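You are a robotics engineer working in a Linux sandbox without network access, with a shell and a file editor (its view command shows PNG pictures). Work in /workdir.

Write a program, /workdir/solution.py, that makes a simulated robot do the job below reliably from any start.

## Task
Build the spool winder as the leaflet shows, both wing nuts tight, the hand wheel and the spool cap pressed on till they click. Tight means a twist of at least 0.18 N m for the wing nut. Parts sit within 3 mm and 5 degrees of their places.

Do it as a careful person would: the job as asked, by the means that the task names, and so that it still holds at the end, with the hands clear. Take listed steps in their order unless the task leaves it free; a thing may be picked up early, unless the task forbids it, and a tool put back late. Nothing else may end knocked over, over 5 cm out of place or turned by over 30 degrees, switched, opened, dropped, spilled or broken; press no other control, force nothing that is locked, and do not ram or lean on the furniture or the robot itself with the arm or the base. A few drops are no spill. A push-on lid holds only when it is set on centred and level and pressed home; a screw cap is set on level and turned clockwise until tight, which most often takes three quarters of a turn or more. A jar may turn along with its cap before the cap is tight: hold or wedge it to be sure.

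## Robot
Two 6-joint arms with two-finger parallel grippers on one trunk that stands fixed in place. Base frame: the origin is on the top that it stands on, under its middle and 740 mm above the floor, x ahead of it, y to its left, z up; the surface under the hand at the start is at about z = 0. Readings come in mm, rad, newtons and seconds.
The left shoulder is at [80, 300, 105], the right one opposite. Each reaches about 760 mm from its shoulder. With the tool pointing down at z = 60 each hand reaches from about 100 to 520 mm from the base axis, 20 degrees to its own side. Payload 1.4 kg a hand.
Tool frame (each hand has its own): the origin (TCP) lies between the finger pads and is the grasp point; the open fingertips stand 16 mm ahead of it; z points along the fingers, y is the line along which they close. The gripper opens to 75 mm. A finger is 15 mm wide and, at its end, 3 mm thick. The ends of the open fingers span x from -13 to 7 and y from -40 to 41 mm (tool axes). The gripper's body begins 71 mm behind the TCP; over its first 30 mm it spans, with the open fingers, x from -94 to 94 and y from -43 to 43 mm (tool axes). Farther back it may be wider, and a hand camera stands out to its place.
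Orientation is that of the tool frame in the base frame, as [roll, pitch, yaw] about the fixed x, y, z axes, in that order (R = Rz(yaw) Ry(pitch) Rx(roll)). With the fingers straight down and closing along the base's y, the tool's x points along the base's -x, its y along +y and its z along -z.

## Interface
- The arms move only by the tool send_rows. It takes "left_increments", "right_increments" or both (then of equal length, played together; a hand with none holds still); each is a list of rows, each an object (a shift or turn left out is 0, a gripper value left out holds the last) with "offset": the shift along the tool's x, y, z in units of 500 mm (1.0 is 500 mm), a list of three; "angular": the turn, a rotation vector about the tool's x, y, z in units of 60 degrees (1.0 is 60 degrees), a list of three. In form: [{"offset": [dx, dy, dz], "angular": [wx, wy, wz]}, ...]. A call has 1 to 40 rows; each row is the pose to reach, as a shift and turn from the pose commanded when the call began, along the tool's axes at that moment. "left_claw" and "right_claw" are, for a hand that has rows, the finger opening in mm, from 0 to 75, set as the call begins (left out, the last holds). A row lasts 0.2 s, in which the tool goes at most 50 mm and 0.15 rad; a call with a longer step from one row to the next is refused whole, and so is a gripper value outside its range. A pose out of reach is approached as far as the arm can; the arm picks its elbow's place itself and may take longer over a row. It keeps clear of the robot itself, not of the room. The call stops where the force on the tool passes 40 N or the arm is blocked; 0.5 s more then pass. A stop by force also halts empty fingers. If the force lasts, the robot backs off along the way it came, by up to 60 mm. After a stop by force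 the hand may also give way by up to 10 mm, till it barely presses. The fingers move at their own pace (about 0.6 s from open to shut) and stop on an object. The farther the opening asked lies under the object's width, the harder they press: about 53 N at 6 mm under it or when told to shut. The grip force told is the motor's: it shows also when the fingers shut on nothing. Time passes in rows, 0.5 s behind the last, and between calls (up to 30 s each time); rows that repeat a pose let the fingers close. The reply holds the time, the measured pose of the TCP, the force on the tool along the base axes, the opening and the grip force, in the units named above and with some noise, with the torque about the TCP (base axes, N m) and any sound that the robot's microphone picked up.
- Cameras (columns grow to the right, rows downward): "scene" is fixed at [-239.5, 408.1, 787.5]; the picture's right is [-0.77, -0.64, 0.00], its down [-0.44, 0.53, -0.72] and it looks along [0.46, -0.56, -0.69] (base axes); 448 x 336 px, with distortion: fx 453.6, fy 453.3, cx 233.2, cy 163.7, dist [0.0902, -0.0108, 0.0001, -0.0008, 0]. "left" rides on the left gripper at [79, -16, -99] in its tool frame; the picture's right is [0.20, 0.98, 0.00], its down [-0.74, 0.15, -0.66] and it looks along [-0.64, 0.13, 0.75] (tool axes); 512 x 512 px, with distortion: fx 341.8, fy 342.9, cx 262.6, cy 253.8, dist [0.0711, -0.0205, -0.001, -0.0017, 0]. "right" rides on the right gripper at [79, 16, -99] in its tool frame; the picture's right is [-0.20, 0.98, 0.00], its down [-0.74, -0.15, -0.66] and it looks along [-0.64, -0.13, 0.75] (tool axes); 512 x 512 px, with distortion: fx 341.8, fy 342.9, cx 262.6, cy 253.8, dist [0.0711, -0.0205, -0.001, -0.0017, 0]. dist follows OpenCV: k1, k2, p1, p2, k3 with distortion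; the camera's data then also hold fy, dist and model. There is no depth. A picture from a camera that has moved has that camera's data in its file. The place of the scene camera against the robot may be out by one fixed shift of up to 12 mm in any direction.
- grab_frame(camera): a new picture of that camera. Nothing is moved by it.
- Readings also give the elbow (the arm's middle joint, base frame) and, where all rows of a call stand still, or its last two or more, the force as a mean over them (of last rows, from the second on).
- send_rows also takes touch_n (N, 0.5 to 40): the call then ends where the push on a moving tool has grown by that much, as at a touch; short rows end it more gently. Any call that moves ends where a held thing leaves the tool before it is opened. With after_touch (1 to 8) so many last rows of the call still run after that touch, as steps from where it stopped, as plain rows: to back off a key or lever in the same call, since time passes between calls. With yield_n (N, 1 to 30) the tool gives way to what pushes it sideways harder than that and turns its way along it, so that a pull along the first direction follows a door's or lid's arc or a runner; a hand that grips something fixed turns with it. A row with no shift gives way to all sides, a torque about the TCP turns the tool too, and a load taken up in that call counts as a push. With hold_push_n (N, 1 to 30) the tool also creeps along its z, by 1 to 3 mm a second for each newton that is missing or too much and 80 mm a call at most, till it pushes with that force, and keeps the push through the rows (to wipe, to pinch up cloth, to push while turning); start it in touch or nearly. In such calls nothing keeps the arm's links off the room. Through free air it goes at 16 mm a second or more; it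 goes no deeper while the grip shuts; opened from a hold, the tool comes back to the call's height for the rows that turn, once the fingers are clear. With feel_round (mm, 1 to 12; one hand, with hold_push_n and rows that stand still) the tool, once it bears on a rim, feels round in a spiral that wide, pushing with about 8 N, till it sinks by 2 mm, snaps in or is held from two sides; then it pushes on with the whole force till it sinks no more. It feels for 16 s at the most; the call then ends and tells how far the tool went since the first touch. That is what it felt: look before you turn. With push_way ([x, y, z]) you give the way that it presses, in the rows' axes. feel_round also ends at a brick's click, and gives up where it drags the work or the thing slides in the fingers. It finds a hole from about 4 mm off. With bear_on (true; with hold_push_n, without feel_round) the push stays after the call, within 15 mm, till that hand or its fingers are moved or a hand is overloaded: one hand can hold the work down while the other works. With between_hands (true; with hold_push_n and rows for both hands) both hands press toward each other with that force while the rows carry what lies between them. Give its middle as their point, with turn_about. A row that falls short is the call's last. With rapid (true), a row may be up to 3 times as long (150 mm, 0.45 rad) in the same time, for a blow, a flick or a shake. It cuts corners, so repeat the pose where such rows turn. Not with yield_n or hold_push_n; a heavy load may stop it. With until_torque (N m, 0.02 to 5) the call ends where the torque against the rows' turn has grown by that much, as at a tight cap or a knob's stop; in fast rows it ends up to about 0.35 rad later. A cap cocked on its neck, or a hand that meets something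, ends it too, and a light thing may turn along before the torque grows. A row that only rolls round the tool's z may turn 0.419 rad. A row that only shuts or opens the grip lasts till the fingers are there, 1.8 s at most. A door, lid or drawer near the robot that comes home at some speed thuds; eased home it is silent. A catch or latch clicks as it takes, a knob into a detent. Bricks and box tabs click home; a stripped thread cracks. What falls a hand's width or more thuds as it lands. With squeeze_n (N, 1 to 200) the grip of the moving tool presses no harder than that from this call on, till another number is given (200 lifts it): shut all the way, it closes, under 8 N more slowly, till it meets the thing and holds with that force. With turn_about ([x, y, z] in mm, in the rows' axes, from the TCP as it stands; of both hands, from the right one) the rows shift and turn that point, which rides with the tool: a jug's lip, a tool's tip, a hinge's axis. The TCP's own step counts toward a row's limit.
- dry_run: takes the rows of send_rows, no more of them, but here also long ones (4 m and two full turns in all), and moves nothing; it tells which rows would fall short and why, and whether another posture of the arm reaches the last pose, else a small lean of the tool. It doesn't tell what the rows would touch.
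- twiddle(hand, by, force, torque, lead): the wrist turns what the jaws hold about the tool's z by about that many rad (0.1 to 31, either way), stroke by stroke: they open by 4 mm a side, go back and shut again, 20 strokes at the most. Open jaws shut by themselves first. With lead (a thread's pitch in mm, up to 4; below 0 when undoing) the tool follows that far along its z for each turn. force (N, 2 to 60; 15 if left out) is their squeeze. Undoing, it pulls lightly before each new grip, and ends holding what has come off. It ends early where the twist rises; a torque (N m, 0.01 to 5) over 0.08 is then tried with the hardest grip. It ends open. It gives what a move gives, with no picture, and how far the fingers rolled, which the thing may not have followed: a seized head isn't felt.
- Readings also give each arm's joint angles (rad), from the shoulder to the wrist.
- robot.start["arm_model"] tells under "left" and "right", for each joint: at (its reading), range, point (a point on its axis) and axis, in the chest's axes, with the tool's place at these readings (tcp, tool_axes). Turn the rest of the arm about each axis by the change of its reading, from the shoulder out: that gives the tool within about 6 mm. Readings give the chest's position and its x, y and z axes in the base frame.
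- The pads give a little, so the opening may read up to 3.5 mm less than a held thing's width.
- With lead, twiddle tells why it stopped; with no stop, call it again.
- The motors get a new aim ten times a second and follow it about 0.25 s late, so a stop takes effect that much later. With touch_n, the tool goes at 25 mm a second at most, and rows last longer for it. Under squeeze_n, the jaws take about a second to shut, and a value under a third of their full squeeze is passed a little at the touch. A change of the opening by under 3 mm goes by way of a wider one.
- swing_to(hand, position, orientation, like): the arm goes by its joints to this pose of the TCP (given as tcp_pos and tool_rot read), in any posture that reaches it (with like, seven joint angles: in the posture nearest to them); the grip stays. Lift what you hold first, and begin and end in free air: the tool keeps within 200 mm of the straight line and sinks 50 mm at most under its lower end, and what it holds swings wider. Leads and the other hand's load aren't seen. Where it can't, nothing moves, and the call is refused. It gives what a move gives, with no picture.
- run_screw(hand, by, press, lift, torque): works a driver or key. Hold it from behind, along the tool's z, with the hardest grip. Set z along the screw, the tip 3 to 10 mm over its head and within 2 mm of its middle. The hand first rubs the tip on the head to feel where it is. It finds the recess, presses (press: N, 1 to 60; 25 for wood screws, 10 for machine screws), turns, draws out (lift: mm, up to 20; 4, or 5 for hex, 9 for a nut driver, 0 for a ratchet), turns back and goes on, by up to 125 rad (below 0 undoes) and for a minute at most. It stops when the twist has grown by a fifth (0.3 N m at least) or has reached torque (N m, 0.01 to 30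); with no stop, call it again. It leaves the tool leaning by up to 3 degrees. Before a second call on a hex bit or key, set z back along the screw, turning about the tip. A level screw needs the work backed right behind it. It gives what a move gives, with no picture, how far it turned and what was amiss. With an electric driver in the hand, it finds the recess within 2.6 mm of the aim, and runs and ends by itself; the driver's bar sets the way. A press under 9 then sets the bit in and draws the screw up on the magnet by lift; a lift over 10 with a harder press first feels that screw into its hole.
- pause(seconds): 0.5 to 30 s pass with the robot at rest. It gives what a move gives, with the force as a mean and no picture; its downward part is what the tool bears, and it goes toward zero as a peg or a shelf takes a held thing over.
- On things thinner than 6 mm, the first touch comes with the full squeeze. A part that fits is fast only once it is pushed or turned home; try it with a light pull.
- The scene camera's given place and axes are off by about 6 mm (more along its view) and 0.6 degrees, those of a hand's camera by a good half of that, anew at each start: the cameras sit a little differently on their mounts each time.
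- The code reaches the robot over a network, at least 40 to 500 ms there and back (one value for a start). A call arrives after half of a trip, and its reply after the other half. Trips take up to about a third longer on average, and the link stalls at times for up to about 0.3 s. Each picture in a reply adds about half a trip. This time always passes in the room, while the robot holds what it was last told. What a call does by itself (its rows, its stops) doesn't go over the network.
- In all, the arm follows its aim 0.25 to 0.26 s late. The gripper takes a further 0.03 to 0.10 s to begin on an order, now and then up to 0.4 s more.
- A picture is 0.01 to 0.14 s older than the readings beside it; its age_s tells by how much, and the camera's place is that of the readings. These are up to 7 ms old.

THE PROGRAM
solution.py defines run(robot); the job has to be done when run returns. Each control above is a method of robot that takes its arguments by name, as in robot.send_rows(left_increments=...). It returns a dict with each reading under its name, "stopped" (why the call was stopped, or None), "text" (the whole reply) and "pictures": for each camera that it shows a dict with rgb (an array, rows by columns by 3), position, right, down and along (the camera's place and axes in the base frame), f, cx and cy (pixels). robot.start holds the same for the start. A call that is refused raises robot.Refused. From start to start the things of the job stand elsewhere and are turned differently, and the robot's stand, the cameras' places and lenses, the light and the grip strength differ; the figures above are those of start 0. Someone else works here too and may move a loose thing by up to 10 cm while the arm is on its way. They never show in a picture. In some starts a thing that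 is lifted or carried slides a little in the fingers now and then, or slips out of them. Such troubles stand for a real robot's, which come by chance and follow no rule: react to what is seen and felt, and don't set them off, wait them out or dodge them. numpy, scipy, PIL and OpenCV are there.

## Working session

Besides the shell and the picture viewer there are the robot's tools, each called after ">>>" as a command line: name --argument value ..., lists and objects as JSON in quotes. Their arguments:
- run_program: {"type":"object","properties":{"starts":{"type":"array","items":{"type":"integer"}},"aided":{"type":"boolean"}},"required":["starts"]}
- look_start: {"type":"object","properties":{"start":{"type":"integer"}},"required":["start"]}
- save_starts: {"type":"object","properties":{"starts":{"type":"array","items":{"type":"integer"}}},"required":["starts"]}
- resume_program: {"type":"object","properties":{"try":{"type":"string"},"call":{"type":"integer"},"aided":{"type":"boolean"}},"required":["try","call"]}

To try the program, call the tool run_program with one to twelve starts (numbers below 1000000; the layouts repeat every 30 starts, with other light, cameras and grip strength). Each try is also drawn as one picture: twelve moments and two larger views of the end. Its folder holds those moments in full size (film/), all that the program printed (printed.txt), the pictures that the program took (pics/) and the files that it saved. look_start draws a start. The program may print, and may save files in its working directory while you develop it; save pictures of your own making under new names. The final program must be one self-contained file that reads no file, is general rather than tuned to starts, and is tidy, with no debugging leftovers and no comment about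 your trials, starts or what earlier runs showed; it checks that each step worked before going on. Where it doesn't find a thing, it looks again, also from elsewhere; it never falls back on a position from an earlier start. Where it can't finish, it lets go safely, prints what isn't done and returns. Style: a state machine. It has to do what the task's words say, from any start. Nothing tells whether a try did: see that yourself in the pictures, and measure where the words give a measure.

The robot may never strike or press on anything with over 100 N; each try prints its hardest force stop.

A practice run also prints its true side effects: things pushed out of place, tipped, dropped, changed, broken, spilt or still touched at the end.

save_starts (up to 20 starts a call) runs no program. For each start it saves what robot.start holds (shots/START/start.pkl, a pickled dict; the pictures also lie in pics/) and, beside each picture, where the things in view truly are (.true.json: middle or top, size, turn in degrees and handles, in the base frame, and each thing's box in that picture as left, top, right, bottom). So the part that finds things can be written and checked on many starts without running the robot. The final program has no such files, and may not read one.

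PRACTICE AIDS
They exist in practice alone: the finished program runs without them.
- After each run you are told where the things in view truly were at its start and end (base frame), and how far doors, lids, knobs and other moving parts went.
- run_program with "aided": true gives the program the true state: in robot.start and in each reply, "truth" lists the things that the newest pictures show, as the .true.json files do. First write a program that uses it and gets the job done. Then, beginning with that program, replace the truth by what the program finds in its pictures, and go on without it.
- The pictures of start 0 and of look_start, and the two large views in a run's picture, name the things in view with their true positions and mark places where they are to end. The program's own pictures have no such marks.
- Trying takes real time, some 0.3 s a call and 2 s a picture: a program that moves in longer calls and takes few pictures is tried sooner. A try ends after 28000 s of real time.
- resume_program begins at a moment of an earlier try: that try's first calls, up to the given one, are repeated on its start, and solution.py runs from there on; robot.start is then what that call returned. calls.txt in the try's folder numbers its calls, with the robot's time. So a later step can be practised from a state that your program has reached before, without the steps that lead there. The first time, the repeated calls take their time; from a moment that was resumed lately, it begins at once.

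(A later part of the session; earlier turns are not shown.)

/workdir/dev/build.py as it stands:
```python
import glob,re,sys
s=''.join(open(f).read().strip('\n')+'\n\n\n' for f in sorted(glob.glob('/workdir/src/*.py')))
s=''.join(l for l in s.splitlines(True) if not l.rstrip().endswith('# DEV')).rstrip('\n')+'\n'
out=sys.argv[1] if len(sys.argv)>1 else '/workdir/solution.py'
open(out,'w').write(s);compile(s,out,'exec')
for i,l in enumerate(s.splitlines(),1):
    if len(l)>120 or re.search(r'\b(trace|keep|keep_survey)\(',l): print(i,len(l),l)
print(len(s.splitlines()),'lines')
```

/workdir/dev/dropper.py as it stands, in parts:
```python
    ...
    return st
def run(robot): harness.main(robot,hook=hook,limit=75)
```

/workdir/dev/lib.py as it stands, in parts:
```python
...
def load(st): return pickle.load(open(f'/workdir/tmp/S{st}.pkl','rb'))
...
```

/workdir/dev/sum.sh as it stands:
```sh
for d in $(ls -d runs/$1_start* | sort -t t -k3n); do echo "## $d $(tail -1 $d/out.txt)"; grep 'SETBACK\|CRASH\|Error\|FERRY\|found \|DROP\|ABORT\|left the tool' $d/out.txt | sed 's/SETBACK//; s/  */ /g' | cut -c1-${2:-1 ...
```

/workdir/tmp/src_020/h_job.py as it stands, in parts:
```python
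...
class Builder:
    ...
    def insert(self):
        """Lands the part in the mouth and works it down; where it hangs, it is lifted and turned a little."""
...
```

```bash
cd /workdir && python3 dev/build.py && cp solution.py tmp/sol_040.py && sed -e 's/^due=.*/due={4+(harness.start_no()*7+k)%15 for k in (0,4,8,11)}|({int(rng.integers(4))} if harness.start_no()%3==0 else set())/' -e 's/limit=75/limit=60/' dev/dropper.py > dev/dropper2.py && cp dev/dropper2.py solution.py && sed -n 4,5p solution.py && python3 -c "
for s in (151,153,155,157,158,160,162,164,165,169,172,176): print(s,s%30,sorted(4+(s*7+k)%15 for k in (0,4,8,11)))"
```

```text
2307 lines
rng=np.random.default_rng(harness.start_no())
due={4+(harness.start_no()*7+k)%15 for k in (0,4,8,11)}|({int(rng.integers(4))} if harness.start_no()%3==0 else set())
151 1 [4, 7, 11, 15]
153 3 [6, 10, 14, 18]
155 5 [5, 9, 13, 17]
157 7 [4, 8, 12, 16]
158 8 [4, 8, 11, 15]
160 10 [7, 10, 14, 18]
162 12 [6, 9, 13, 17]
164 14 [5, 8, 12, 16]
165 15 [4, 8, 12, 15]
169 19 [6, 10, 13, 17]
172 22 [4, 8, 12, 16]
176 26 [6, 10, 14, 17]
```

>>> run_program --starts '[151,153,155,157,158,160,162,164,165,169,172,176]' --aided true

```text
start 151: the program ran to its end; ended at 1679 s after 912 calls; force stops 0; side effects: none; picture: runs/040_start151/film.png
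truly, at the start (base frame, mm): winder base middle [302.0, -26.0, 23.0], turned -90.0 degrees; steel axle middle [275.0, -175.0, 21.0], turned -88.0 degrees; steel axle middle [276.0, -207.0, 21.0], turned -88.0 degrees; steel axle middle [277.0, -239.0, 21.0], turned -88.0 degrees; steel axle middle [278.0, -271.0, 21.0], turned -88.0 degrees; crank gear middle [310.0, 288.0, 18.0], turned 152.0 degrees; small idler gear middle [431.0, 132.0, 8.0], turned 40.0 degrees; large idler gear middle [284.0, 152.0, 8.0], turned -83.0 degrees; spindle gear middle [78.0, 148.0, 33.0], turned -100.0 degrees; winder pillar middle [198.0, 11.0, 8.0], turned 8.0 degrees; winder pillar middle [208.0, 96.0, 8.0], turned -120.0 degrees; winder bridge middle [449.0, -28.0, 4.0], turned -81.0 degrees; spool collar middle [408.0, -226.0, 4.0], turned -8.0 degrees; empty sample spool middle [354.0, -314.0, 13.0], turned -73.0 degrees; guide post middle [341.0, -186.0, 32.0], turned 97.0 degrees; guide roller middle [150.0, -222.0, 7.0], turned 125.0 degrees
truly, at the end (base frame, mm): winder base middle [302.0, -26.0, 23.0], turned -90.0 degrees; steel axle middle [320.0, -11.0, 21.0], turned -76.0 degrees; steel axle middle [320.0, -45.0, 21.0], turned -61.0 degrees; steel axle middle [320.0, 29.0, 21.0], turned -60.0 degrees; steel axle middle [320.0, -79.0, 21.0], turned -45.0 degrees; crank gear middle [376.0, 78.0, 26.0], turned 108.0 degrees; large idler gear middle [284.0, 152.0, 8.0], turned -83.0 degrees; spindle gear middle [78.0, 148.0, 33.0], turned -100.0 degrees; winder pillar middle [198.0, 11.0, 8.0], turned 8.0 degrees; winder pillar middle [208.0, 96.0, 8.0], turned -120.0 degrees; winder bridge middle [449.0, -28.0, 4.0], turned -81.0 degrees; spool collar middle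 [408.0, -226.0, 4.0], turned -8.0 degrees; empty sample spool middle [354.0, -314.0, 13.0], turned -73.0 degrees; guide post middle [341.0, -186.0, 32.0], turned 97.0 degrees; guide roller middle [150.0, -222.0, 7.0], turned 125.0 degrees; wing nut middle [152.0, 62.0, 8.0], turned 6.0 degrees
carry: staged drop
verify: the crank gear is not on its seat
verify: the crank gear is not on its seat
verify: the crank gear is not on its seat
pick: the fingers came down on something
approach: the crank gear is not where it was
approach: the crank gear is not where it was
search: the crank gear is nowhere to be seen
approach: the crank gear is not where it was
approach: the crank gear is not where it was
search: the crank gear is nowhere to be seen
Not done: crank gear, small idler, large idler, spindle gear, pillar, pillar, bridge, wing nut, wing nut, collar, hand wheel, spool, spool cap, guide post, guide roller
left 15

start 153: the program ran to its end; ended at 2643 s after 1509 calls; force stops 0; side effects: none; picture: runs/040_start153/film.png
truly, at the start (base frame, mm): winder base middle [315.0, -222.0, 23.0], turned -88.0 degrees; steel axle middle [247.0, -476.0, 21.0], turned -86.0 degrees; steel axle middle [250.0, -508.0, 21.0], turned -86.0 degrees; crank gear middle [325.0, 21.0, 18.0], turned 29.0 degrees; small idler gear middle [211.0, -228.0, 8.0], turned 95.0 degrees; large idler gear middle [415.0, -22.0, 8.0], turned 78.0 degrees; spindle gear middle [101.0, 106.0, 33.0], turned 55.0 degrees; winder pillar middle [163.0, -193.0, 8.0], turned 112.0 degrees; winder pillar middle [144.0, -46.0, 8.0], turned -170.0 degrees; winder bridge middle [431.0, -210.0, 4.0], turned -89.0 degrees; spool collar middle [503.0, -520.0, 4.0], turned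 -141.0 degrees; empty sample spool middle [206.0, -320.0, 13.0], turned -95.0 degrees; guide post middle [82.0, -437.0, 32.0], turned 9.0 degrees; guide roller middle [318.0, -431.0, 7.0], turned -177.0 degrees; wing nut middle [83.0, -7.0, 8.0], turned 15.0 degrees; wing nut middle [347.0, 127.0, 8.0], turned 180.0 degrees
truly, at the end (base frame, mm): winder base middle [314.0, -222.0, 23.0], turned -89.0 degrees; crank gear middle [330.0, -166.0, 32.0], turned 19.0 degrees; large idler gear middle [332.0, -240.0, 22.0], turned 103.0 degrees; winder bridge middle [332.0, -222.0, 34.0], turned -89.0 degrees; empty sample spool middle [333.0, -274.0, 59.0], turned -5.0 degrees; guide post middle [276.0, -223.0, 36.0], turned 130.0 degrees; guide roller middle [276.0, -223.0, 58.0], turned -150.0 degrees; wing nut middle [334.0, -322.0, 52.0], turned -70.0 degrees; wing nut middle [329.0, -122.0, 52.0], turned 169.0 degrees; hand wheel middle [330.0, -166.0, 61.0], turned -160.0 degrees; spool cap middle [333.0, -274.0, 79.0], turned 151.0 degrees; axle holder middle [246.0, -475.0, 7.0], turned -85.0 degrees; hex spacer middle [140.0, -685.0, 5.0], turned -39.0 degrees; terminal block middle [255.0, 299.0, 17.0], turned -90.0 degrees; control board middle [363.0, 450.0, 31.0], turned -90.0 degrees; parts holder middle [255.0, 235.0, 7.0], turned -90.0 degrees
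carry: staged drop
verify: the axle is not on its seat
verify: the axle is not on its seat
verify: the axle is not on its seat
carry: staged drop
verify: the large idler is not on its seat
verify: the large idler is not on its seat
verify: the large idler is not on its seat
approach: the large idler is not where it was
approach: the large idler is not where it was
search: the large idler is nowhere to be seen
work_down: the large idler does not go down
work_down: the large idler does not go down
work_down: the large idler does not go down
work_down: the large idler does not go down
approach: the large idler is not where it was
carry: staged drop
verify: the fingers missed the bridge
verify: the fingers missed the bridge
verify: the fingers missed the bridge
carry: staged drop
verify: the hand wheel is not on its seat
verify: the hand wheel is not on its seat
verify: the hand wheel is not on its seat
The hand wheel has clicked.
The spool cap has clicked.
carry: staged drop
The winder is built.
left 0

start 155: the program ran to its end; ended at 1698 s after 971 calls; force stops 0; side effects: wd collar is still touched; picture: runs/040_start155/film.png
truly, at the start (base frame, mm): winder base middle [345.0, -34.0, 23.0], turned -88.0 degrees; crank gear middle [404.0, 166.0, 18.0], turned 41.0 degrees; small idler gear middle [185.0, -26.0, 8.0], turned 97.0 degrees; large idler gear middle [201.0, -106.0, 8.0], turned 52.0 degrees; spindle gear middle [327.0, 288.0, 33.0], turned -119.0 degrees; winder pillar middle [374.0, 270.0, 8.0], turned -104.0 degrees; winder bridge middle [470.0, -50.0, 4.0], turned -84.0 degrees; spool collar middle [169.0, -248.0, 4.0], turned -157.0 degrees; empty sample spool middle [345.0, -344.0, 13.0], turned -142.0 degrees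; guide post middle [442.0, -301.0, 32.0], turned -115.0 degrees; guide roller middle [504.0, -338.0, 7.0], turned 66.0 degrees; wing nut middle [142.0, 136.0, 8.0], turned 74.0 degrees; hand wheel middle [122.0, -152.0, 21.0], turned -95.0 degrees; spool cap middle [466.0, -393.0, 7.0], turned -111.0 degrees; fluted nut middle [400.0, 340.0, 6.0], turned -90.0 degrees; fluted nut middle [335.0, 350.0, 6.0], turned -90.0 degrees
truly, at the end (base frame, mm): winder base middle [344.0, -35.0, 23.0], turned -88.0 degrees; crank gear middle [361.0, 22.0, 32.0], turned 14.0 degrees; large idler gear middle [363.0, -52.0, 22.0], turned 68.0 degrees; spindle gear middle [364.0, -86.0, 47.0], turned -171.0 degrees; winder bridge middle [362.0, -34.0, 34.0], turned -88.0 degrees; spool collar middle [107.0, -235.0, 18.0], turned -146.0 degrees; empty sample spool middle [345.0, -344.0, 13.0], turned -142.0 degrees; guide post middle [442.0, -301.0, 32.0], turned -115.0 degrees; guide roller middle [504.0, -338.0, 7.0], turned 66.0 degrees; wing nut middle [365.0, -134.0, 52.0], turned -32.0 degrees; wing nut middle [359.0, 66.0, 52.0], turned -116.0 degrees; hand wheel middle [122.0, -152.0, 21.0], turned -95.0 degrees; spool cap middle [466.0, -393.0, 7.0], turned -111.0 degrees; hex spacer middle [140.0, -535.0, 5.0], turned -39.0 degrees; round spacer middle [115.0, -590.0, 5.0], turned -73.0 degrees; hex spacer middle [135.0, -645.0, 5.0], turned -56.0 degrees
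carry: staged drop
carry: staged drop
carry: staged drop
verify: the fingers missed the collar
verify: the fingers missed the collar
verify: the collar is not on its seat
search: the collar is nowhere to be seen
search: the collar is nowhere to be seen
search: the collar is nowhere to be seen
Not done: collar, hand wheel, spool, spool cap, guide post, guide roller
left 6

start 157: the program ran to its end; ended at 1368 s after 774 calls; force stops 0; side effects: none; picture: runs/040_start157/film.png
truly, at the start (base frame, mm): winder base middle [174.0, -122.0, 23.0], turned -170.0 degrees; steel axle middle [354.0, -246.0, 21.0], turned -95.0 degrees; steel axle middle [351.0, -278.0, 21.0], turned -95.0 degrees; steel axle middle [348.0, -309.0, 21.0], turned -95.0 degrees; steel axle middle [345.0, -341.0, 21.0], turned -95.0 degrees; crank gear middle [100.0, 17.0, 18.0], turned -17.0 degrees; small idler gear middle [172.0, 155.0, 8.0], turned 122.0 degrees; large idler gear middle [209.0, 3.0, 8.0], turned -121.0 degrees; spindle gear middle [255.0, 126.0, 33.0], turned -30.0 degrees; winder bridge middle [360.0, -65.0, 4.0], turned 91.0 degrees; spool collar middle [516.0, -442.0, 4.0], turned -87.0 degrees; empty sample spool middle [429.0, -429.0, 13.0], turned 173.0 degrees; guide post middle [212.0, -281.0, 32.0], turned 47.0 degrees; guide roller middle [293.0, -282.0, 7.0], turned -172.0 degrees; wing nut middle [371.0, 190.0, 8.0], turned 34.0 degrees; hand wheel middle [308.0, -450.0, 21.0], turned 29.0 degrees
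truly, at the end (base frame, mm): winder base middle [173.0, -120.0, 23.0], turned -170.0 degrees; steel axle middle [192.0, -135.0, 21.0], turned -46.0 degrees; crank gear middle [231.0, -128.0, 32.0], turned -51.0 degrees; small idler gear middle [192.0, -135.0, 22.0], turned 108.0 degrees; large idler gear middle [159.0, -140.0, 22.0], turned -138.0 degrees; winder pillar middle [275.0, -120.0, 22.0], turned -46.0 degrees; winder bridge middle [176.0, -137.0, 34.0], turned -170.0 degrees; guide post middle [167.0, -82.0, 36.0], turned 135.0 degrees; guide roller middle [167.0, -83.0, 58.0], turned -117.0 degrees; wing nut middle [275.0, -120.0, 52.0], turned -129.0 degrees; hand wheel middle [231.0, -128.0, 61.0], turned 127.0 degrees; spool cap middle [125.0, -146.0, 79.0], turned -91.0 degrees; hex spacer middle [140.0, -585.0, 5.0], turned -39.0 degrees; parts holder middle [255.0, 335.0, 7.0], turned -90.0 degrees; hex spacer middle [135.0, -695.0, 5.0], turned -56.0 degrees; hot end middle [206.0, -708.0, 11.0], turned -20.0 degrees
work_down: the axle does not go down
carry: staged drop
carry: staged drop
start_thread: the wing nut is beside its stud
carry: staged drop
The hand wheel has clicked.
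carry: staged drop
verify: the spool cap is not on its seat
verify: the spool cap is not on its seat
verify: the spool cap is not on its seat
The spool cap has clicked.
The winder is built.
left 0

start 158: the program ran to its end; ended at 1526 s after 803 calls; force stops 0; side effects: none; picture: runs/040_start158/film.png
truly, at the start (base frame, mm): winder base middle [339.0, -31.0, 23.0], turned -89.0 degrees; steel axle middle [392.0, -196.0, 21.0], turned -117.0 degrees; steel axle middle [378.0, -225.0, 21.0], turned -117.0 degrees; steel axle middle [363.0, -254.0, 21.0], turned -117.0 degrees; steel axle middle [349.0, -282.0, 21.0], turned -117.0 degrees; crank gear middle [110.0, 39.0, 18.0], turned -65.0 degrees; small idler gear middle [137.0, -87.0, 8.0], turned -32.0 degrees; large idler gear middle [400.0, 206.0, 8.0], turned 16.0 degrees; spindle gear middle [237.0, -7.0, 33.0], turned -163.0 degrees; winder pillar middle [134.0, 146.0, 8.0], turned 71.0 degrees; winder pillar middle [318.0, 283.0, 8.0], turned 131.0 degrees; winder bridge middle [457.0, -29.0, 4.0], turned -100.0 degrees; spool collar middle [267.0, -324.0, 4.0], turned -132.0 degrees; empty sample spool middle [476.0, -365.0, 13.0], turned 169.0 degrees; guide post middle [260.0, -240.0, 32.0], turned -136.0 degrees; guide roller middle [191.0, -109.0, 7.0], turned -48.0 degrees
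truly, at the end (base frame, mm): winder base middle [339.0, -29.0, 23.0], turned -88.0 degrees; steel axle middle [356.0, -13.0, 21.0], turned -78.0 degrees; steel axle middle [358.0, -47.0, 21.0], turned -81.0 degrees; crank gear middle [355.0, 27.0, 32.0], turned -85.0 degrees; small idler gear middle [356.0, -13.0, 22.0], turned -3.0 degrees; large idler gear middle [358.0, -47.0, 22.0], turned -28.0 degrees; spindle gear middle [358.0, -81.0, 47.0], turned 171.0 degrees; winder pillar middle [355.0, 71.0, 22.0], turned 57.0 degrees; winder bridge middle [357.0, -29.0, 34.0], turned -89.0 degrees; spool collar middle [358.0, -81.0, 42.0], turned -55.0 degrees; empty sample spool middle [358.0, -81.0, 59.0], turned -132.0 degrees; guide post middle [301.0, -30.0, 36.0], turned -104.0 degrees; guide roller middle [301.0, -30.0, 58.0], turned -62.0 degrees; wing nut middle [354.0, 71.0, 52.0], turned -93.0 degrees; wing nut middle [360.0, -129.0, 52.0], turned 156.0 degrees; hand wheel middle [355.0, 27.0, 61.0], turned 95.0 degrees
approach: the crank gear is not where it was
carry: staged drop
work_down: the large idler does not go down
carry: staged drop
verify: the fingers missed the pillar
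verify: the fingers missed the pillar
verify: the pillar is not on its seat
carry: staged drop
start_thread: the wing nut is beside its stud
The hand wheel has clicked.
carry: staged drop
verify: the fingers missed the spool
verify: the fingers missed the spool
verify: the fingers missed the spool
The spool cap has clicked.
The winder is built.
left 0

start 160: the program ran to its end; ended at 1279 s after 713 calls; force stops 0; side effects: none; picture: runs/040_start160/film.png
truly, at the start (base frame, mm): winder base middle [345.0, -13.0, 23.0], turned 87.0 degrees; crank gear middle [196.0, 72.0, 18.0], turned -72.0 degrees; small idler gear middle [212.0, -57.0, 8.0], turned -159.0 degrees; spindle gear middle [330.0, 348.0, 33.0], turned -101.0 degrees; winder bridge middle [453.0, -20.0, 4.0], turned 81.0 degrees; spool collar middle [534.0, -335.0, 4.0], turned 116.0 degrees; empty sample spool middle [435.0, -231.0, 13.0], turned -98.0 degrees; guide post middle [122.0, -77.0, 32.0], turned 98.0 degrees; guide roller middle [381.0, -330.0, 7.0], turned -26.0 degrees; wing nut middle [414.0, 260.0, 8.0], turned -54.0 degrees; wing nut middle [421.0, 185.0, 8.0], turned 38.0 degrees; hand wheel middle [331.0, -246.0, 21.0], turned 125.0 degrees; spool cap middle [137.0, -319.0, 7.0], turned -99.0 degrees; fluted nut middle [400.0, 390.0, 6.0], turned -90.0 degrees; fluted nut middle [335.0, 400.0, 6.0], turned -90.0 degrees; flat fuse middle [255.0, 367.0, 16.0], turned -90.0 degrees
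truly, at the end (base frame, mm): winder base middle [342.0, -15.0, 23.0], turned 86.0 degrees; steel axle middle [323.0, -29.0, 21.0], turned -60.0 degrees; crank gear middle [320.0, -69.0, 32.0], turned -107.0 degrees; small idler gear middle [323.0, -29.0, 22.0], turned -133.0 degrees; large idler gear middle [325.0, 5.0, 22.0], turned -37.0 degrees; winder bridge middle [324.0, -13.0, 34.0], turned 86.0 degrees; empty sample spool middle [327.0, 39.0, 59.0], turned -58.0 degrees; guide post middle [380.0, -17.0, 36.0], turned 64.0 degrees; guide roller middle [380.0, -18.0, 58.0], turned 25.0 degrees; wing nut middle [316.0, -113.0, 52.0], turned -130.0 degrees; wing nut middle [331.0, 87.0, 52.0], turned -86.0 degrees; hand wheel middle [320.0, -69.0, 61.0], turned 164.0 degrees; spool cap middle [328.0, 39.0, 79.0], turned 93.0 degrees; hex spacer middle [140.0, -485.0, 5.0], turned -39.0 degrees; round spacer middle [115.0, -540.0, 5.0], turned -73.0 degrees; hex spacer middle [135.0, -595.0, 5.0], turned -56.0 degrees
carry: staged drop
carry: staged drop
verify: the bridge is not on its seat
verify: the bridge is not on its seat
verify: the fingers missed the bridge
start_thread: the wing nut is beside its stud
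carry: staged drop
The hand wheel has clicked.
The spool cap has clicked.
work_down: the guide post does not go down
carry: staged drop
The winder is built.
left 0

start 162: the program ran to its end; ended at 2644 s after 1268 calls; force stops 0; side effects: none; picture: runs/040_start162/film.png
truly, at the start (base frame, mm): winder base middle [334.0, -5.0, 23.0], turned -96.0 degrees; crank gear middle [394.0, 170.0, 18.0], turned 162.0 degrees; large idler gear middle [223.0, 123.0, 8.0], turned -85.0 degrees; spindle gear middle [246.0, 267.0, 33.0], turned 177.0 degrees; winder pillar middle [356.0, 361.0, 8.0], turned 87.0 degrees; winder pillar middle [144.0, 37.0, 8.0], turned 155.0 degrees; winder bridge middle [452.0, -1.0, 4.0], turned -94.0 degrees; spool collar middle [229.0, -97.0, 4.0], turned 84.0 degrees; empty sample spool middle [437.0, -256.0, 13.0], turned -111.0 degrees; guide post middle [159.0, -348.0, 32.0], turned -51.0 degrees; guide roller middle [540.0, -290.0, 7.0], turned -36.0 degrees; wing nut middle [372.0, 284.0, 8.0], turned -165.0 degrees; wing nut middle [189.0, 342.0, 8.0], turned -61.0 degrees; hand wheel middle [330.0, -230.0, 21.0], turned -70.0 degrees; spool cap middle [238.0, -372.0, 7.0], turned -73.0 degrees; fluted nut middle [400.0, 390.0, 6.0], turned -90.0 degrees
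truly, at the end (base frame, mm): winder base middle [331.0, -3.0, 23.0], turned -96.0 degrees; steel axle middle [351.0, 11.0, 21.0], turned -87.0 degrees; steel axle middle [347.0, -23.0, 21.0], turned -137.0 degrees; crank gear middle [354.0, 51.0, 32.0], turned 156.0 degrees; small idler gear middle [350.0, 11.0, 22.0], turned -139.0 degrees; large idler gear middle [413.0, -28.0, 8.0], turned -88.0 degrees; spindle gear middle [344.0, -57.0, 47.0], turned 110.0 degrees; winder pillar middle [338.0, -104.0, 22.0], turned 45.0 degrees; winder pillar middle [359.0, 94.0, 22.0], turned 165.0 degrees; winder bridge middle [349.0, -5.0, 34.0], turned -96.0 degrees; spool collar middle [343.0, -57.0, 42.0], turned 138.0 degrees; empty sample spool middle [343.0, -57.0, 59.0], turned -72.0 degrees; guide post middle [293.0, 1.0, 36.0], turned 18.0 degrees; guide roller middle [293.0, 1.0, 58.0], turned 19.0 degrees; wing nut middle [359.0, 94.0, 52.0], turned 86.0 degrees; wing nut middle [338.0, -105.0, 52.0], turned -118.0 degrees
carry: staged drop
pick: the fingers missed the axle
pick: the fingers missed the axle
pick: the fingers missed the axle
approach: the axle is not where it was
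pick: the fingers missed the axle
pick: the fingers missed the axle
approach: the axle is not where it was
approach: the axle is not where it was
approach: the axle holder is not where it was
carry: staged drop
verify: the fingers missed the large idler
carry: staged drop
start_thread: the wing nut is beside its stud
carry: staged drop
The hand wheel has clicked.
The spool cap has clicked.
carry: staged drop
The winder is built.
left 0

start 164: the program ran to its end; ended at 1589 s after 827 calls; force stops 0; side effects: none; picture: runs/040_start164/film.png
truly, at the start (base frame, mm): winder base middle [327.0, -320.0, 23.0], turned -90.0 degrees; steel axle middle [236.0, -518.0, 21.0], turned -80.0 degrees; steel axle middle [242.0, -549.0, 21.0], turned -80.0 degrees; steel axle middle [247.0, -581.0, 21.0], turned -80.0 degrees; steel axle middle [253.0, -612.0, 21.0], turned -80.0 degrees; crank gear middle [349.0, -123.0, 18.0], turned -84.0 degrees; small idler gear middle [424.0, -157.0, 8.0], turned -48.0 degrees; large idler gear middle [161.0, -216.0, 8.0], turned 12.0 degrees; spindle gear middle [174.0, 47.0, 33.0], turned 83.0 degrees; winder pillar middle [341.0, 46.0, 8.0], turned 34.0 degrees; winder pillar middle [416.0, -61.0, 8.0], turned -98.0 degrees; winder bridge middle [457.0, -322.0, 4.0], turned -98.0 degrees; spool collar middle [440.0, -498.0, 4.0], turned -40.0 degrees; empty sample spool middle [201.0, -338.0, 13.0], turned 81.0 degrees; guide post middle [93.0, -456.0, 32.0], turned 5.0 degrees; guide roller middle [139.0, -426.0, 7.0], turned -53.0 degrees
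truly, at the end (base frame, mm): winder base middle [326.0, -321.0, 23.0], turned -90.0 degrees; crank gear middle [344.0, -265.0, 32.0], turned -108.0 degrees; small idler gear middle [345.0, -305.0, 22.0], turned -14.0 degrees; large idler gear middle [344.0, -339.0, 22.0], turned -84.0 degrees; spindle gear middle [344.0, -373.0, 47.0], turned -7.0 degrees; winder pillar middle [344.0, -421.0, 22.0], turned -40.0 degrees; winder pillar middle [344.0, -221.0, 22.0], turned 90.0 degrees; winder bridge middle [344.0, -321.0, 34.0], turned -90.0 degrees; empty sample spool middle [344.0, -373.0, 59.0], turned 82.0 degrees; wing nut middle [344.0, -421.0, 52.0], turned 98.0 degrees; wing nut middle [344.0, -221.0, 52.0], turned 143.0 degrees; axle holder middle [247.0, -580.0, 7.0], turned -80.0 degrees; control board middle [363.0, 350.0, 31.0], turned -90.0 degrees; tall spacer middle [405.0, 575.0, 16.0], turned -90.0 degrees; tall spacer middle [415.0, 625.0, 16.0], turned -90.0 degrees; parts holder middle [255.0, 135.0, 7.0], turned -90.0 degrees
carry: staged drop
carry: stopped in row 14 (right hand): the held thing left the tool; the commanded pose is now the measured one
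verify: the fingers missed the large idler
verify: the large idler is not on its seat
verify: the large idler is not on its seat
carry: staged drop
carry: staged drop
The hand wheel has clicked.
carry: staged drop
The spool cap has clicked.
The winder is built.
left 0

start 165: the program ran to its end; ended at 2248 s after 1177 calls; force stops 0; side effects: none; picture: runs/040_start165/film.png
truly, at the start (base frame, mm): winder base middle [344.0, 5.0, 23.0], turned -92.0 degrees; crank gear middle [109.0, 152.0, 18.0], turned 148.0 degrees; small idler gear middle [320.0, 205.0, 8.0], turned -140.0 degrees; large idler gear middle [233.0, 46.0, 8.0], turned -60.0 degrees; spindle gear middle [167.0, 38.0, 33.0], turned 107.0 degrees; winder pillar middle [430.0, 284.0, 8.0], turned 129.0 degrees; winder pillar middle [403.0, 209.0, 8.0], turned -58.0 degrees; winder bridge middle [444.0, 11.0, 4.0], turned -91.0 degrees; spool collar middle [145.0, -34.0, 4.0], turned 172.0 degrees; empty sample spool middle [417.0, -257.0, 13.0], turned -118.0 degrees; guide post middle [296.0, -176.0, 32.0], turned 120.0 degrees; guide roller middle [336.0, -237.0, 7.0], turned 129.0 degrees; wing nut middle [383.0, 278.0, 8.0], turned 22.0 degrees; wing nut middle [270.0, 273.0, 8.0], turned -7.0 degrees; hand wheel middle [143.0, -156.0, 21.0], turned -12.0 degrees; spool cap middle [304.0, -348.0, 7.0], turned -140.0 degrees
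truly, at the end (base frame, mm): winder base middle [344.0, 4.0, 23.0], turned -92.0 degrees; large idler gear middle [362.0, -14.0, 22.0], turned -82.0 degrees; spindle gear middle [360.0, -49.0, 47.0], turned 89.0 degrees; winder bridge middle [362.0, 3.0, 34.0], turned -92.0 degrees; spool collar middle [361.0, -49.0, 42.0], turned 171.0 degrees; empty sample spool middle [403.0, -134.0, 21.0], turned -89.0 degrees; guide post middle [274.0, -176.0, 8.0], turned -104.0 degrees; guide roller middle [336.0, -237.0, 7.0], turned 129.0 degrees; wing nut middle [359.0, -96.0, 52.0], turned -14.0 degrees; wing nut middle [365.0, 103.0, 52.0], turned -82.0 degrees; hand wheel middle [364.0, 60.0, 61.0], turned 41.0 degrees; spool cap middle [304.0, -348.0, 7.0], turned -140.0 degrees; hex spacer middle [140.0, -485.0, 5.0], turned -39.0 degrees; round spacer middle [115.0, -540.0, 5.0], turned -73.0 degrees; hex spacer middle [135.0, -595.0, 5.0], turned -56.0 degrees; parts holder middle [255.0, 435.0, 7.0], turned -90.0 degrees
carry: staged drop
approach: the axle is not where it was
carry: staged drop
verify: the crank gear is not on its seat
verify: the crank gear is not on its seat
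verify: the crank gear is not on its seat
approach: the large idler is not where it was
carry: staged drop
verify: the fingers missed the pillar
verify: the fingers missed the pillar
verify: the pillar is not on its seat
carry: staged drop
verify: the wing nut is not on its seat
verify: the wing nut is not on its seat
verify: the wing nut is not on its seat
The hand wheel has clicked.
carry: staged drop
verify: the spool is not on its seat
verify: the spool is not on its seat
verify: the spool is not on its seat
approach: the spool is not where it was
approach: the spool is not where it was
search: the spool is nowhere to be seen
approach: the spool is not where it was
approach: the spool is not where it was
search: the spool is nowhere to be seen
Not done: spool, spool cap, guide post, guide roller
left 4

start 169: the program ran to its end; ended at 2041 s after 1051 calls; force stops 0; side effects: none; picture: runs/040_start169/film.png
truly, at the start (base frame, mm): winder base middle [186.0, -43.0, 23.0], turned -174.0 degrees; steel axle middle [246.0, -175.0, 21.0], turned -92.0 degrees; steel axle middle [245.0, -207.0, 21.0], turned -92.0 degrees; steel axle middle [244.0, -239.0, 21.0], turned -92.0 degrees; steel axle middle [243.0, -271.0, 21.0], turned -92.0 degrees; crank gear middle [365.0, 83.0, 18.0], turned -178.0 degrees; large idler gear middle [275.0, 125.0, 8.0], turned -81.0 degrees; spindle gear middle [422.0, 318.0, 33.0], turned -6.0 degrees; winder pillar middle [303.0, 58.0, 8.0], turned 133.0 degrees; winder pillar middle [87.0, 67.0, 8.0], turned -29.0 degrees; winder bridge middle [375.0, -147.0, 4.0], turned -86.0 degrees; spool collar middle [447.0, -136.0, 4.0], turned 82.0 degrees; empty sample spool middle [344.0, -316.0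, 13.0], turned -157.0 degrees; guide post middle [517.0, -321.0, 32.0], turned -126.0 degrees; guide roller middle [437.0, -264.0, 7.0], turned 164.0 degrees; wing nut middle [194.0, 77.0, 8.0], turned 98.0 degrees
truly, at the end (base frame, mm): winder base middle [186.0, -42.0, 23.0], turned -174.0 degrees; crank gear middle [243.0, -54.0, 32.0], turned 156.0 degrees; small idler gear middle [204.0, -59.0, 22.0], turned 1.0 degrees; large idler gear middle [170.0, -62.0, 22.0], turned -144.0 degrees; spindle gear middle [136.0, -66.0, 47.0], turned -75.0 degrees; winder pillar middle [287.0, -50.0, 22.0], turned 109.0 degrees; winder pillar middle [88.0, -70.0, 22.0], turned -38.0 degrees; winder bridge middle [301.0, -128.0, 13.0], turned -154.0 degrees; spool collar middle [447.0, -136.0, 4.0], turned 82.0 degrees; empty sample spool middle [344.0, -316.0, 13.0], turned -157.0 degrees; guide post middle [517.0, -321.0, 32.0], turned -126.0 degrees; guide roller middle [437.0, -264.0, 7.0], turned 164.0 degrees; wing nut middle [194.0, 77.0, 8.0], turned 98.0 degrees; hand wheel middle [141.0, -182.0, 21.0], turned -151.0 degrees; spool cap middle [481.0, -279.0, 7.0], turned -85.0 degrees; hex spacer middle [140.0, -485.0, 5.0], turned -39.0 degrees
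carry: staged drop
verify: the large idler is not on its seat
verify: the fingers missed the large idler
verify: the fingers missed the large idler
carry: staged drop
search: the bridge is nowhere to be seen
search: the bridge is nowhere to be seen
search: the bridge is nowhere to be seen
search: the bridge is nowhere to be seen
Not done: bridge, wing nut, wing nut, collar, hand wheel, spool, spool cap, guide post, guide roller
left 9

start 172: the program ran to its end; ended at 1651 s after 1003 calls; force stops 0; side effects: none; picture: runs/040_start172/film.png
truly, at the start (base frame, mm): winder base middle [339.0, -290.0, 23.0], turned -89.0 degrees; steel axle middle [249.0, -515.0, 21.0], turned -97.0 degrees; steel axle middle [245.0, -546.0, 21.0], turned -97.0 degrees; steel axle middle [242.0, -578.0, 21.0], turned -97.0 degrees; steel axle middle [238.0, -610.0, 21.0], turned -97.0 degrees; crank gear middle [333.0, -117.0, 18.0], turned 61.0 degrees; small idler gear middle [228.0, -230.0, 8.0], turned 107.0 degrees; large idler gear middle [162.0, -331.0, 8.0], turned -79.0 degrees; spindle gear middle [324.0, 54.0, 33.0], turned 84.0 degrees; winder pillar middle [449.0, -152.0, 8.0], turned 7.0 degrees; winder pillar middle [318.0, -482.0, 8.0], turned -80.0 degrees; winder bridge middle [149.0, -515.0, 4.0], turned 70.0 degrees; spool collar middle [432.0, -473.0, 4.0], turned 37.0 degrees; empty sample spool middle [571.0, -611.0, 13.0], turned 156.0 degrees; guide post middle [479.0, -603.0, 32.0], turned 100.0 degrees; guide roller middle [421.0, -648.0, 7.0], turned 49.0 degrees
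truly, at the end (base frame, mm): winder base middle [339.0, -291.0, 23.0], turned -89.0 degrees; crank gear middle [356.0, -235.0, 32.0], turned 16.0 degrees; large idler gear middle [357.0, -308.0, 22.0], turned -92.0 degrees; winder bridge middle [357.0, -291.0, 34.0], turned -89.0 degrees; empty sample spool middle [358.0, -342.0, 59.0], turned 142.0 degrees; guide post middle [479.0, -603.0, 32.0], turned 100.0 degrees; guide roller middle [421.0, -648.0, 7.0], turned 49.0 degrees; wing nut middle [348.0, -303.0, 46.0], turned -126.0 degrees; wing nut middle [355.0, -190.0, 52.0], turned -35.0 degrees; hand wheel middle [356.0, -235.0, 61.0], turned -74.0 degrees; spool cap middle [349.0, -345.0, 84.0], turned 135.0 degrees; axle holder middle [240.0, -577.0, 7.0], turned -96.0 degrees; control board middle [363.0, 350.0, 31.0], turned -90.0 degrees; hex spacer middle [140.0, -785.0, 5.0], turned -39.0 degrees; terminal block middle [255.0, 163.0, 17.0], turned -90.0 degrees; round spacer middle [115.0, -840.0, 5.0], turned -73.0 degrees
approach: the crank gear is not where it was
carry: staged drop
carry: staged drop
carry: staged drop
The hand wheel has clicked.
carry: staged drop
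verify: the spool cap is not on its seat
verify: the spool cap is not on its seat
verify: the spool cap is not on its seat
search: the spool cap is nowhere to be seen
search: the spool cap is nowhere to be seen
search: the spool cap is nowhere to be seen
Not done: spool cap, guide post, guide roller
left 3

start 176: the program ran to its end; ended at 1568 s after 922 calls; force stops 0; side effects: none; picture: runs/040_start176/film.png
truly, at the start (base frame, mm): winder base middle [211.0, -334.0, 23.0], turned -91.0 degrees; crank gear middle [277.0, -132.0, 18.0], turned 19.0 degrees; small idler gear middle [411.0, -61.0, 8.0], turned 174.0 degrees; large idler gear middle [348.0, -433.0, 8.0], turned -10.0 degrees; spindle gear middle [333.0, -295.0, 33.0], turned 32.0 degrees; winder pillar middle [313.0, 19.0, 8.0], turned -115.0 degrees; winder bridge middle [458.0, -351.0, 4.0], turned -97.0 degrees; spool collar middle [530.0, -642.0, 4.0], turned -48.0 degrees; empty sample spool middle [356.0, -601.0, 13.0], turned 11.0 degrees; guide post middle [395.0, -349.0, 32.0], turned 35.0 degrees; guide roller middle [191.0, -480.0, 7.0], turned 175.0 degrees; wing nut middle [166.0, -29.0, 8.0], turned -38.0 degrees; wing nut middle [399.0, -200.0, 8.0], turned 100.0 degrees; hand wheel middle [97.0, -467.0, 21.0], turned 36.0 degrees; spool cap middle [429.0, -528.0, 7.0], turned -46.0 degrees; control board middle [363.0, 350.0, 31.0], turned -90.0 degrees
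truly, at the end (base frame, mm): winder base middle [211.0, -334.0, 23.0], turned -91.0 degrees; crank gear middle [229.0, -278.0, 32.0], turned -42.0 degrees; large idler gear middle [229.0, -352.0, 22.0], turned -24.0 degrees; spindle gear middle [228.0, -385.0, 48.0], turned 2.0 degrees; winder pillar middle [227.0, -434.0, 22.0], turned 155.0 degrees; winder bridge middle [229.0, -331.0, 64.0], turned -91.0 degrees; spool collar middle [530.0, -642.0, 4.0], turned -48.0 degrees; empty sample spool middle [356.0, -601.0, 13.0], turned 11.0 degrees; guide post middle [395.0, -349.0, 32.0], turned 35.0 degrees; guide roller middle [191.0, -480.0, 7.0], turned 175.0 degrees; wing nut middle [166.0, -29.0, 8.0], turned -38.0 degrees; hand wheel middle [97.0, -467.0, 21.0], turned 36.0 degrees; spool cap middle [429.0, -528.0, 7.0], turned -46.0 degrees; axis driver middle [260.0, 500.0, 11.0], turned -82.0 degrees; axle holder middle [252.0, -574.0, 7.0], turned -92.0 degrees; extruder driver middle [325.0, 500.0, 11.0], turned -70.0 degrees
carry: staged drop
carry: staged drop
verify: the base is not where it was
verify: the base is not where it was
verify: the bridge is not on its seat
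verify: the base is not where it was
verify: the bridge is not on its seat
verify: the bridge is not on its seat
search: the bridge is nowhere to be seen
search: the bridge is nowhere to be seen
search: the bridge is nowhere to be seen
Not done: bridge, wing nut, wing nut, collar, hand wheel, spool, spool cap, guide post, guide roller
left 9
```

```bash
cd /workdir && cp tmp/sol_037.py solution.py; grep -n -A22 "DROP large idler" runs/040_start162/out.txt | cut -c1-170; python3 - <<'EOF'
import sys;sys.path.insert(0,'dev')
from lib import *
last=None
for f in sorted(glob.glob('runs/040_start165/k/*.pkl')):
    v,tag,step,B,n,tr=pickle.load(open(f,'rb'))
    for t in tr:
        if t['name']=='guide post' and (t['centre'],t['tilt'])!=last: last=(t['centre'],t['tilt']);print(n,tag,step,last,'prev seen',globals().get('pn'))
        if t['name']=='guide post': pn=n
EOF
bash dev/sum.sh 040 130 40 | grep -v "staged drop\|not on its seat" | awk '/start1(51|65|62)/{p=1} /start1(53|55|57|58|60|64|69|72|76)/{p=0} p'
```

```text
194: 816  1690 DROP large idler 9 10 [352.27 -25.21  74.34]
195- 818  1693 SETBACK carry staged drop
196- 827  1708    base [-0.63  1.17  0.42] yaw -0.26 z 0.45 0.87
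197- 827  1708    on seat [ 0.    0.01 -0.58] 0.48
198- 827  1708       TRUE [ -3.38  62.97 -14.  ] yaw 8.0 tilt 180 | mine [ 0.    0.01 -0.58]
199- 827  1708 VERIFY large idler -0.58
200- 830  1714 SETBACK verify the fingers missed the large idler
201- 839  1728    base [-0.27 -0.    0.19] yaw 0.05 z 0.64 0.89
202- 839  1728    on seat [ 0.02  0.01 -2.22] 0.55
203- 839  1728       TRUE [ -3.38  62.97 -14.  ] yaw 8.0 tilt 180 | mine [ 0.02  0.01 -2.22]
204- 839  1728 VERIFY large idler -2.22
205- 840  1736 == spindle gear left [246.5 267.5   0. ] lean 0 cost 0.4 tilt 18 18 turn 30 
206- 844  1743 seen spindle gear [-0.53  0.17  0.  ] turn 0.0 0.86
207- 846  1749 closed 12.8 off [-0.48 -0.49 -0.7 ]
208- 849  1756    in hand [ 0.32 -0.06  0.03] [ 0.02  0.   -0.  ] 0.93
209- 849  1756       TRUE [-0.54 -0.53 35.  ] yaw -153.0 tilt 0 | mine [-0.41  0.2  36.05]
210- 849  1756    base [ 0.75 -0.89  0.59] yaw 0.17 z 0.57 0.79
211- 851  1759    base [-0.91 -0.52  0.17] yaw -0.09 z 0.75 0.79
212- 851  1759    miss [0.59 0.1  0.  ] gap 3.13
213- 853  1763    base [ 0.55  0.85 -0.3 ] yaw -0.00 z 0.48 0.76
214- 853  1763    miss [0.28 0.03 0.  ] gap 2.88
215- 854  1765 landed -0.72 [1.0, -0.1, 0.3]
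216- 855  1767    sunk [-0.42 -0.62 13.83] [1.5, -2.0, 0.0]
78 approach 0 ([296.0, -176.0, 32.0], 0) prev seen None
137 search 2 ([273.0, -163.0, 8.0], 90) prev seen 122
193 approach 2 ([274.0, -176.0, 8.0], 90) prev seen 181
## runs/040_start151  912  1679 END todo 15 cpu 137 wall 2049
 167 271 DROP crank gear 8 11 [338.56 79.47 105.68]
 219 358 found crank gear [374.83 83.38 0. ] lean 0 moved [ 54. 54. -14.15]
 226 383 pick the fingers came down on something
 249 426 found crank gear [377.41 77.93 0. ] lean 0 moved [ 2. -5. -0.]
 255 446 approach the crank gear is not where it was
 278 490 found crank gear [374.91 76.43 0. ] lean 0 moved [-2.5 -1.5 0. ]
 284 511 approach the crank gear is not where it was
 437 785 search the crank gear is nowhere to be seen
 587 1063 found crank gear [376. 77.5 0. ] lean 0 moved [1.09 1.07 0. ]
 593 1083 approach the crank gear is not where it was
 747 1364 found crank gear [376. 77.5 0. ] lean 0 moved [0. 0. 0.]
 757 1392 approach the crank gear is not where it was
 910 1667 search the crank gear is nowhere to be seen
## runs/040_start162 1268  2644 END todo 0 cpu 375 wall 3216
 125 205 DROP axle 1 13 [ 154.93 -203.81 48.3 ]
 145 239 found axle [ 153.17 -203.97 4. ] lean 0 moved [-20.71 -18.53 0. ]
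 154 255 pick the fingers missed the axle
 176 294 found axle [ 153.08 -203.84 4. ] lean 0 moved [0. 0. 0.]
 186 312 pick the fingers missed the axle
 208 351 found axle [ 151.84 -172.09 4. ] lean 0 moved [ 0.26 32. -0. ]
 217 367 pick the fingers missed the axle
 241 423 found axle [ 151.95 -171.54 4. ] lean 0 moved [ 0. 0. -0.]
 246 433 approach the axle is not where it was
 270 491 found axle [ 150.9 -170.53 4. ] lean 0 moved [0. 0. 0.]
 277 506 pick the fingers missed the axle
 301 562 found axle [ 151.99 -139.22 4. ] lean 0 moved [ 0.18 32. -0. ]
 308 576 pick the fingers missed the axle
 332 632 found axle [374.81 91.97 17.9 ] lean 90 moved [222.73 232.28 13.9 ]
 334 676 == axle left [406.96 80.9 17.9 ] lean 90 cost 3.6 tilt 46 -44 turn -9 FERRY [300. 200.]
 338 684 approach the axle is not where it was
 491 997 found axle [ 152.09 -140.31 4. ] lean 0 moved [-254.87 -221.21 -13.9 ]
 496 1011 approach the axle is not where it was
 648 1310 found axle [ 156.16 -121.52 17.9 ] lean 90 moved [ 6.28 17.66 13.9 ]
 650 1356 == axle left [ 125.6 -136.43 17.9 ] lean 90 cost 4.2 tilt 46 -44 turn 126 FERRY [250. 50.]
 697 1461 approach the axle holder is not where it was
 721 1502 found axle holder [ 155. -202.98 0. ] lean 0 moved [ 5.33 1.21 -0. ]
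 816 1690 DROP large idler 9 10 [352.27 -25.21 74.34]
 830 1714 verify the fingers missed the large idler
 891 1838 DROP pillar 4 16 [380.45 331.69 113.23]
 911 1871 found pillar [380.13 332.54 0. ] lean 0 moved [-37. 87. 0.]
 983 2044 start_thread the wing nut is beside its stud
1046 2173 DROP collar 2 8 [231.46 -95.09 73.53]
1068 2222 found collar [230.69 -95.32 0. ] lean 0 moved [-43. -18. -0.]
1188 2468 DROP guide post 21 33 [ 331.56 -216.57 127.26]
1208 2506 found guide post [ 341.95 -209.08 7.88] lean 90 moved [ 40.75 -17.41 7.88]
1209 2512 == guide post right [ 341.95 -209.08 7.88] lean 90 cost 3.5 tilt 46 -44 turn -129 FERRY [ 200. -150.]
## runs/040_start165 1177  2248 END todo 4 cpu 477 wall 3206
 129 176 DROP axle 6 13 [ 314.87 -175.32 127.74]
 149 203 found axle [ 231.55 -192.87 4. ] lean 0 moved [-101.33 -94.6 0. ]
 154 211 approach the axle is not where it was
 176 246 found axle [ 287.6 -146.74 3.9 ] lean 90 moved [58.47 46.28 -0.1 ]
 177 277 == axle right [ 314.75 -167.2 3.9 ] lean 90 cost 5.8 tilt -36 54 turn 122 FERRY [250. 0.]
 245 418 DROP crank gear 9 11 [360.06 63.97 98.47]
 293 493 found crank gear [334.98 75.39 41.29] lean 131 moved [-29.34 15.5 26.72]
 295 506 == crank gear left [334.98 75.39 41.29] lean 131 cost 3.5 tilt 40 -41 turn 137 FERRY [240.25 190.25]
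 323 560 found crank gear [246.75 199.25 0. ] lean 0 moved [ 6.5 9. -21.04]
 376 659 approach the large idler is not where it was
 400 710 found large idler [198.5 137. 0. ] lean 0 moved [-35. 91. 0.]
 458 841 DROP pillar 7 12 [384.74 150.71 101.28]
 468 855 verify the fingers missed the pillar
 480 873 verify the fingers missed the pillar
 512 926 found pillar [384.93 150.59 0. ] lean 0 moved [ 19.5 47. -14.62]
 617 1162 DROP wing nut 9 14 [423.05 30. 122.99]
 656 1219 found wing nut [424.37 28.78 0. ] lean 0 moved [ 65.65 124.65 -38.93]
 742 1416 DROP spool 7 10 [ 395.41 -121.02 100.35]
 779 1477 found spool [ 407.23 -134.23 0. ] lean 0 moved [ 47.6 -85.4 -46.61]
 784 1496 approach the spool is not where it was
 808 1541 found spool [ 407.33 -134.63 0. ] lean 0 moved [ 0.1 -0.4 0. ]
 813 1560 approach the spool is not where it was
 967 1829 search the spool is nowhere to be seen
 987 1878 found spool [ 408.43 -133.53 0. ] lean 0 moved [1.1 1.1 0. ]
 992 1895 approach the spool is not where it was
```

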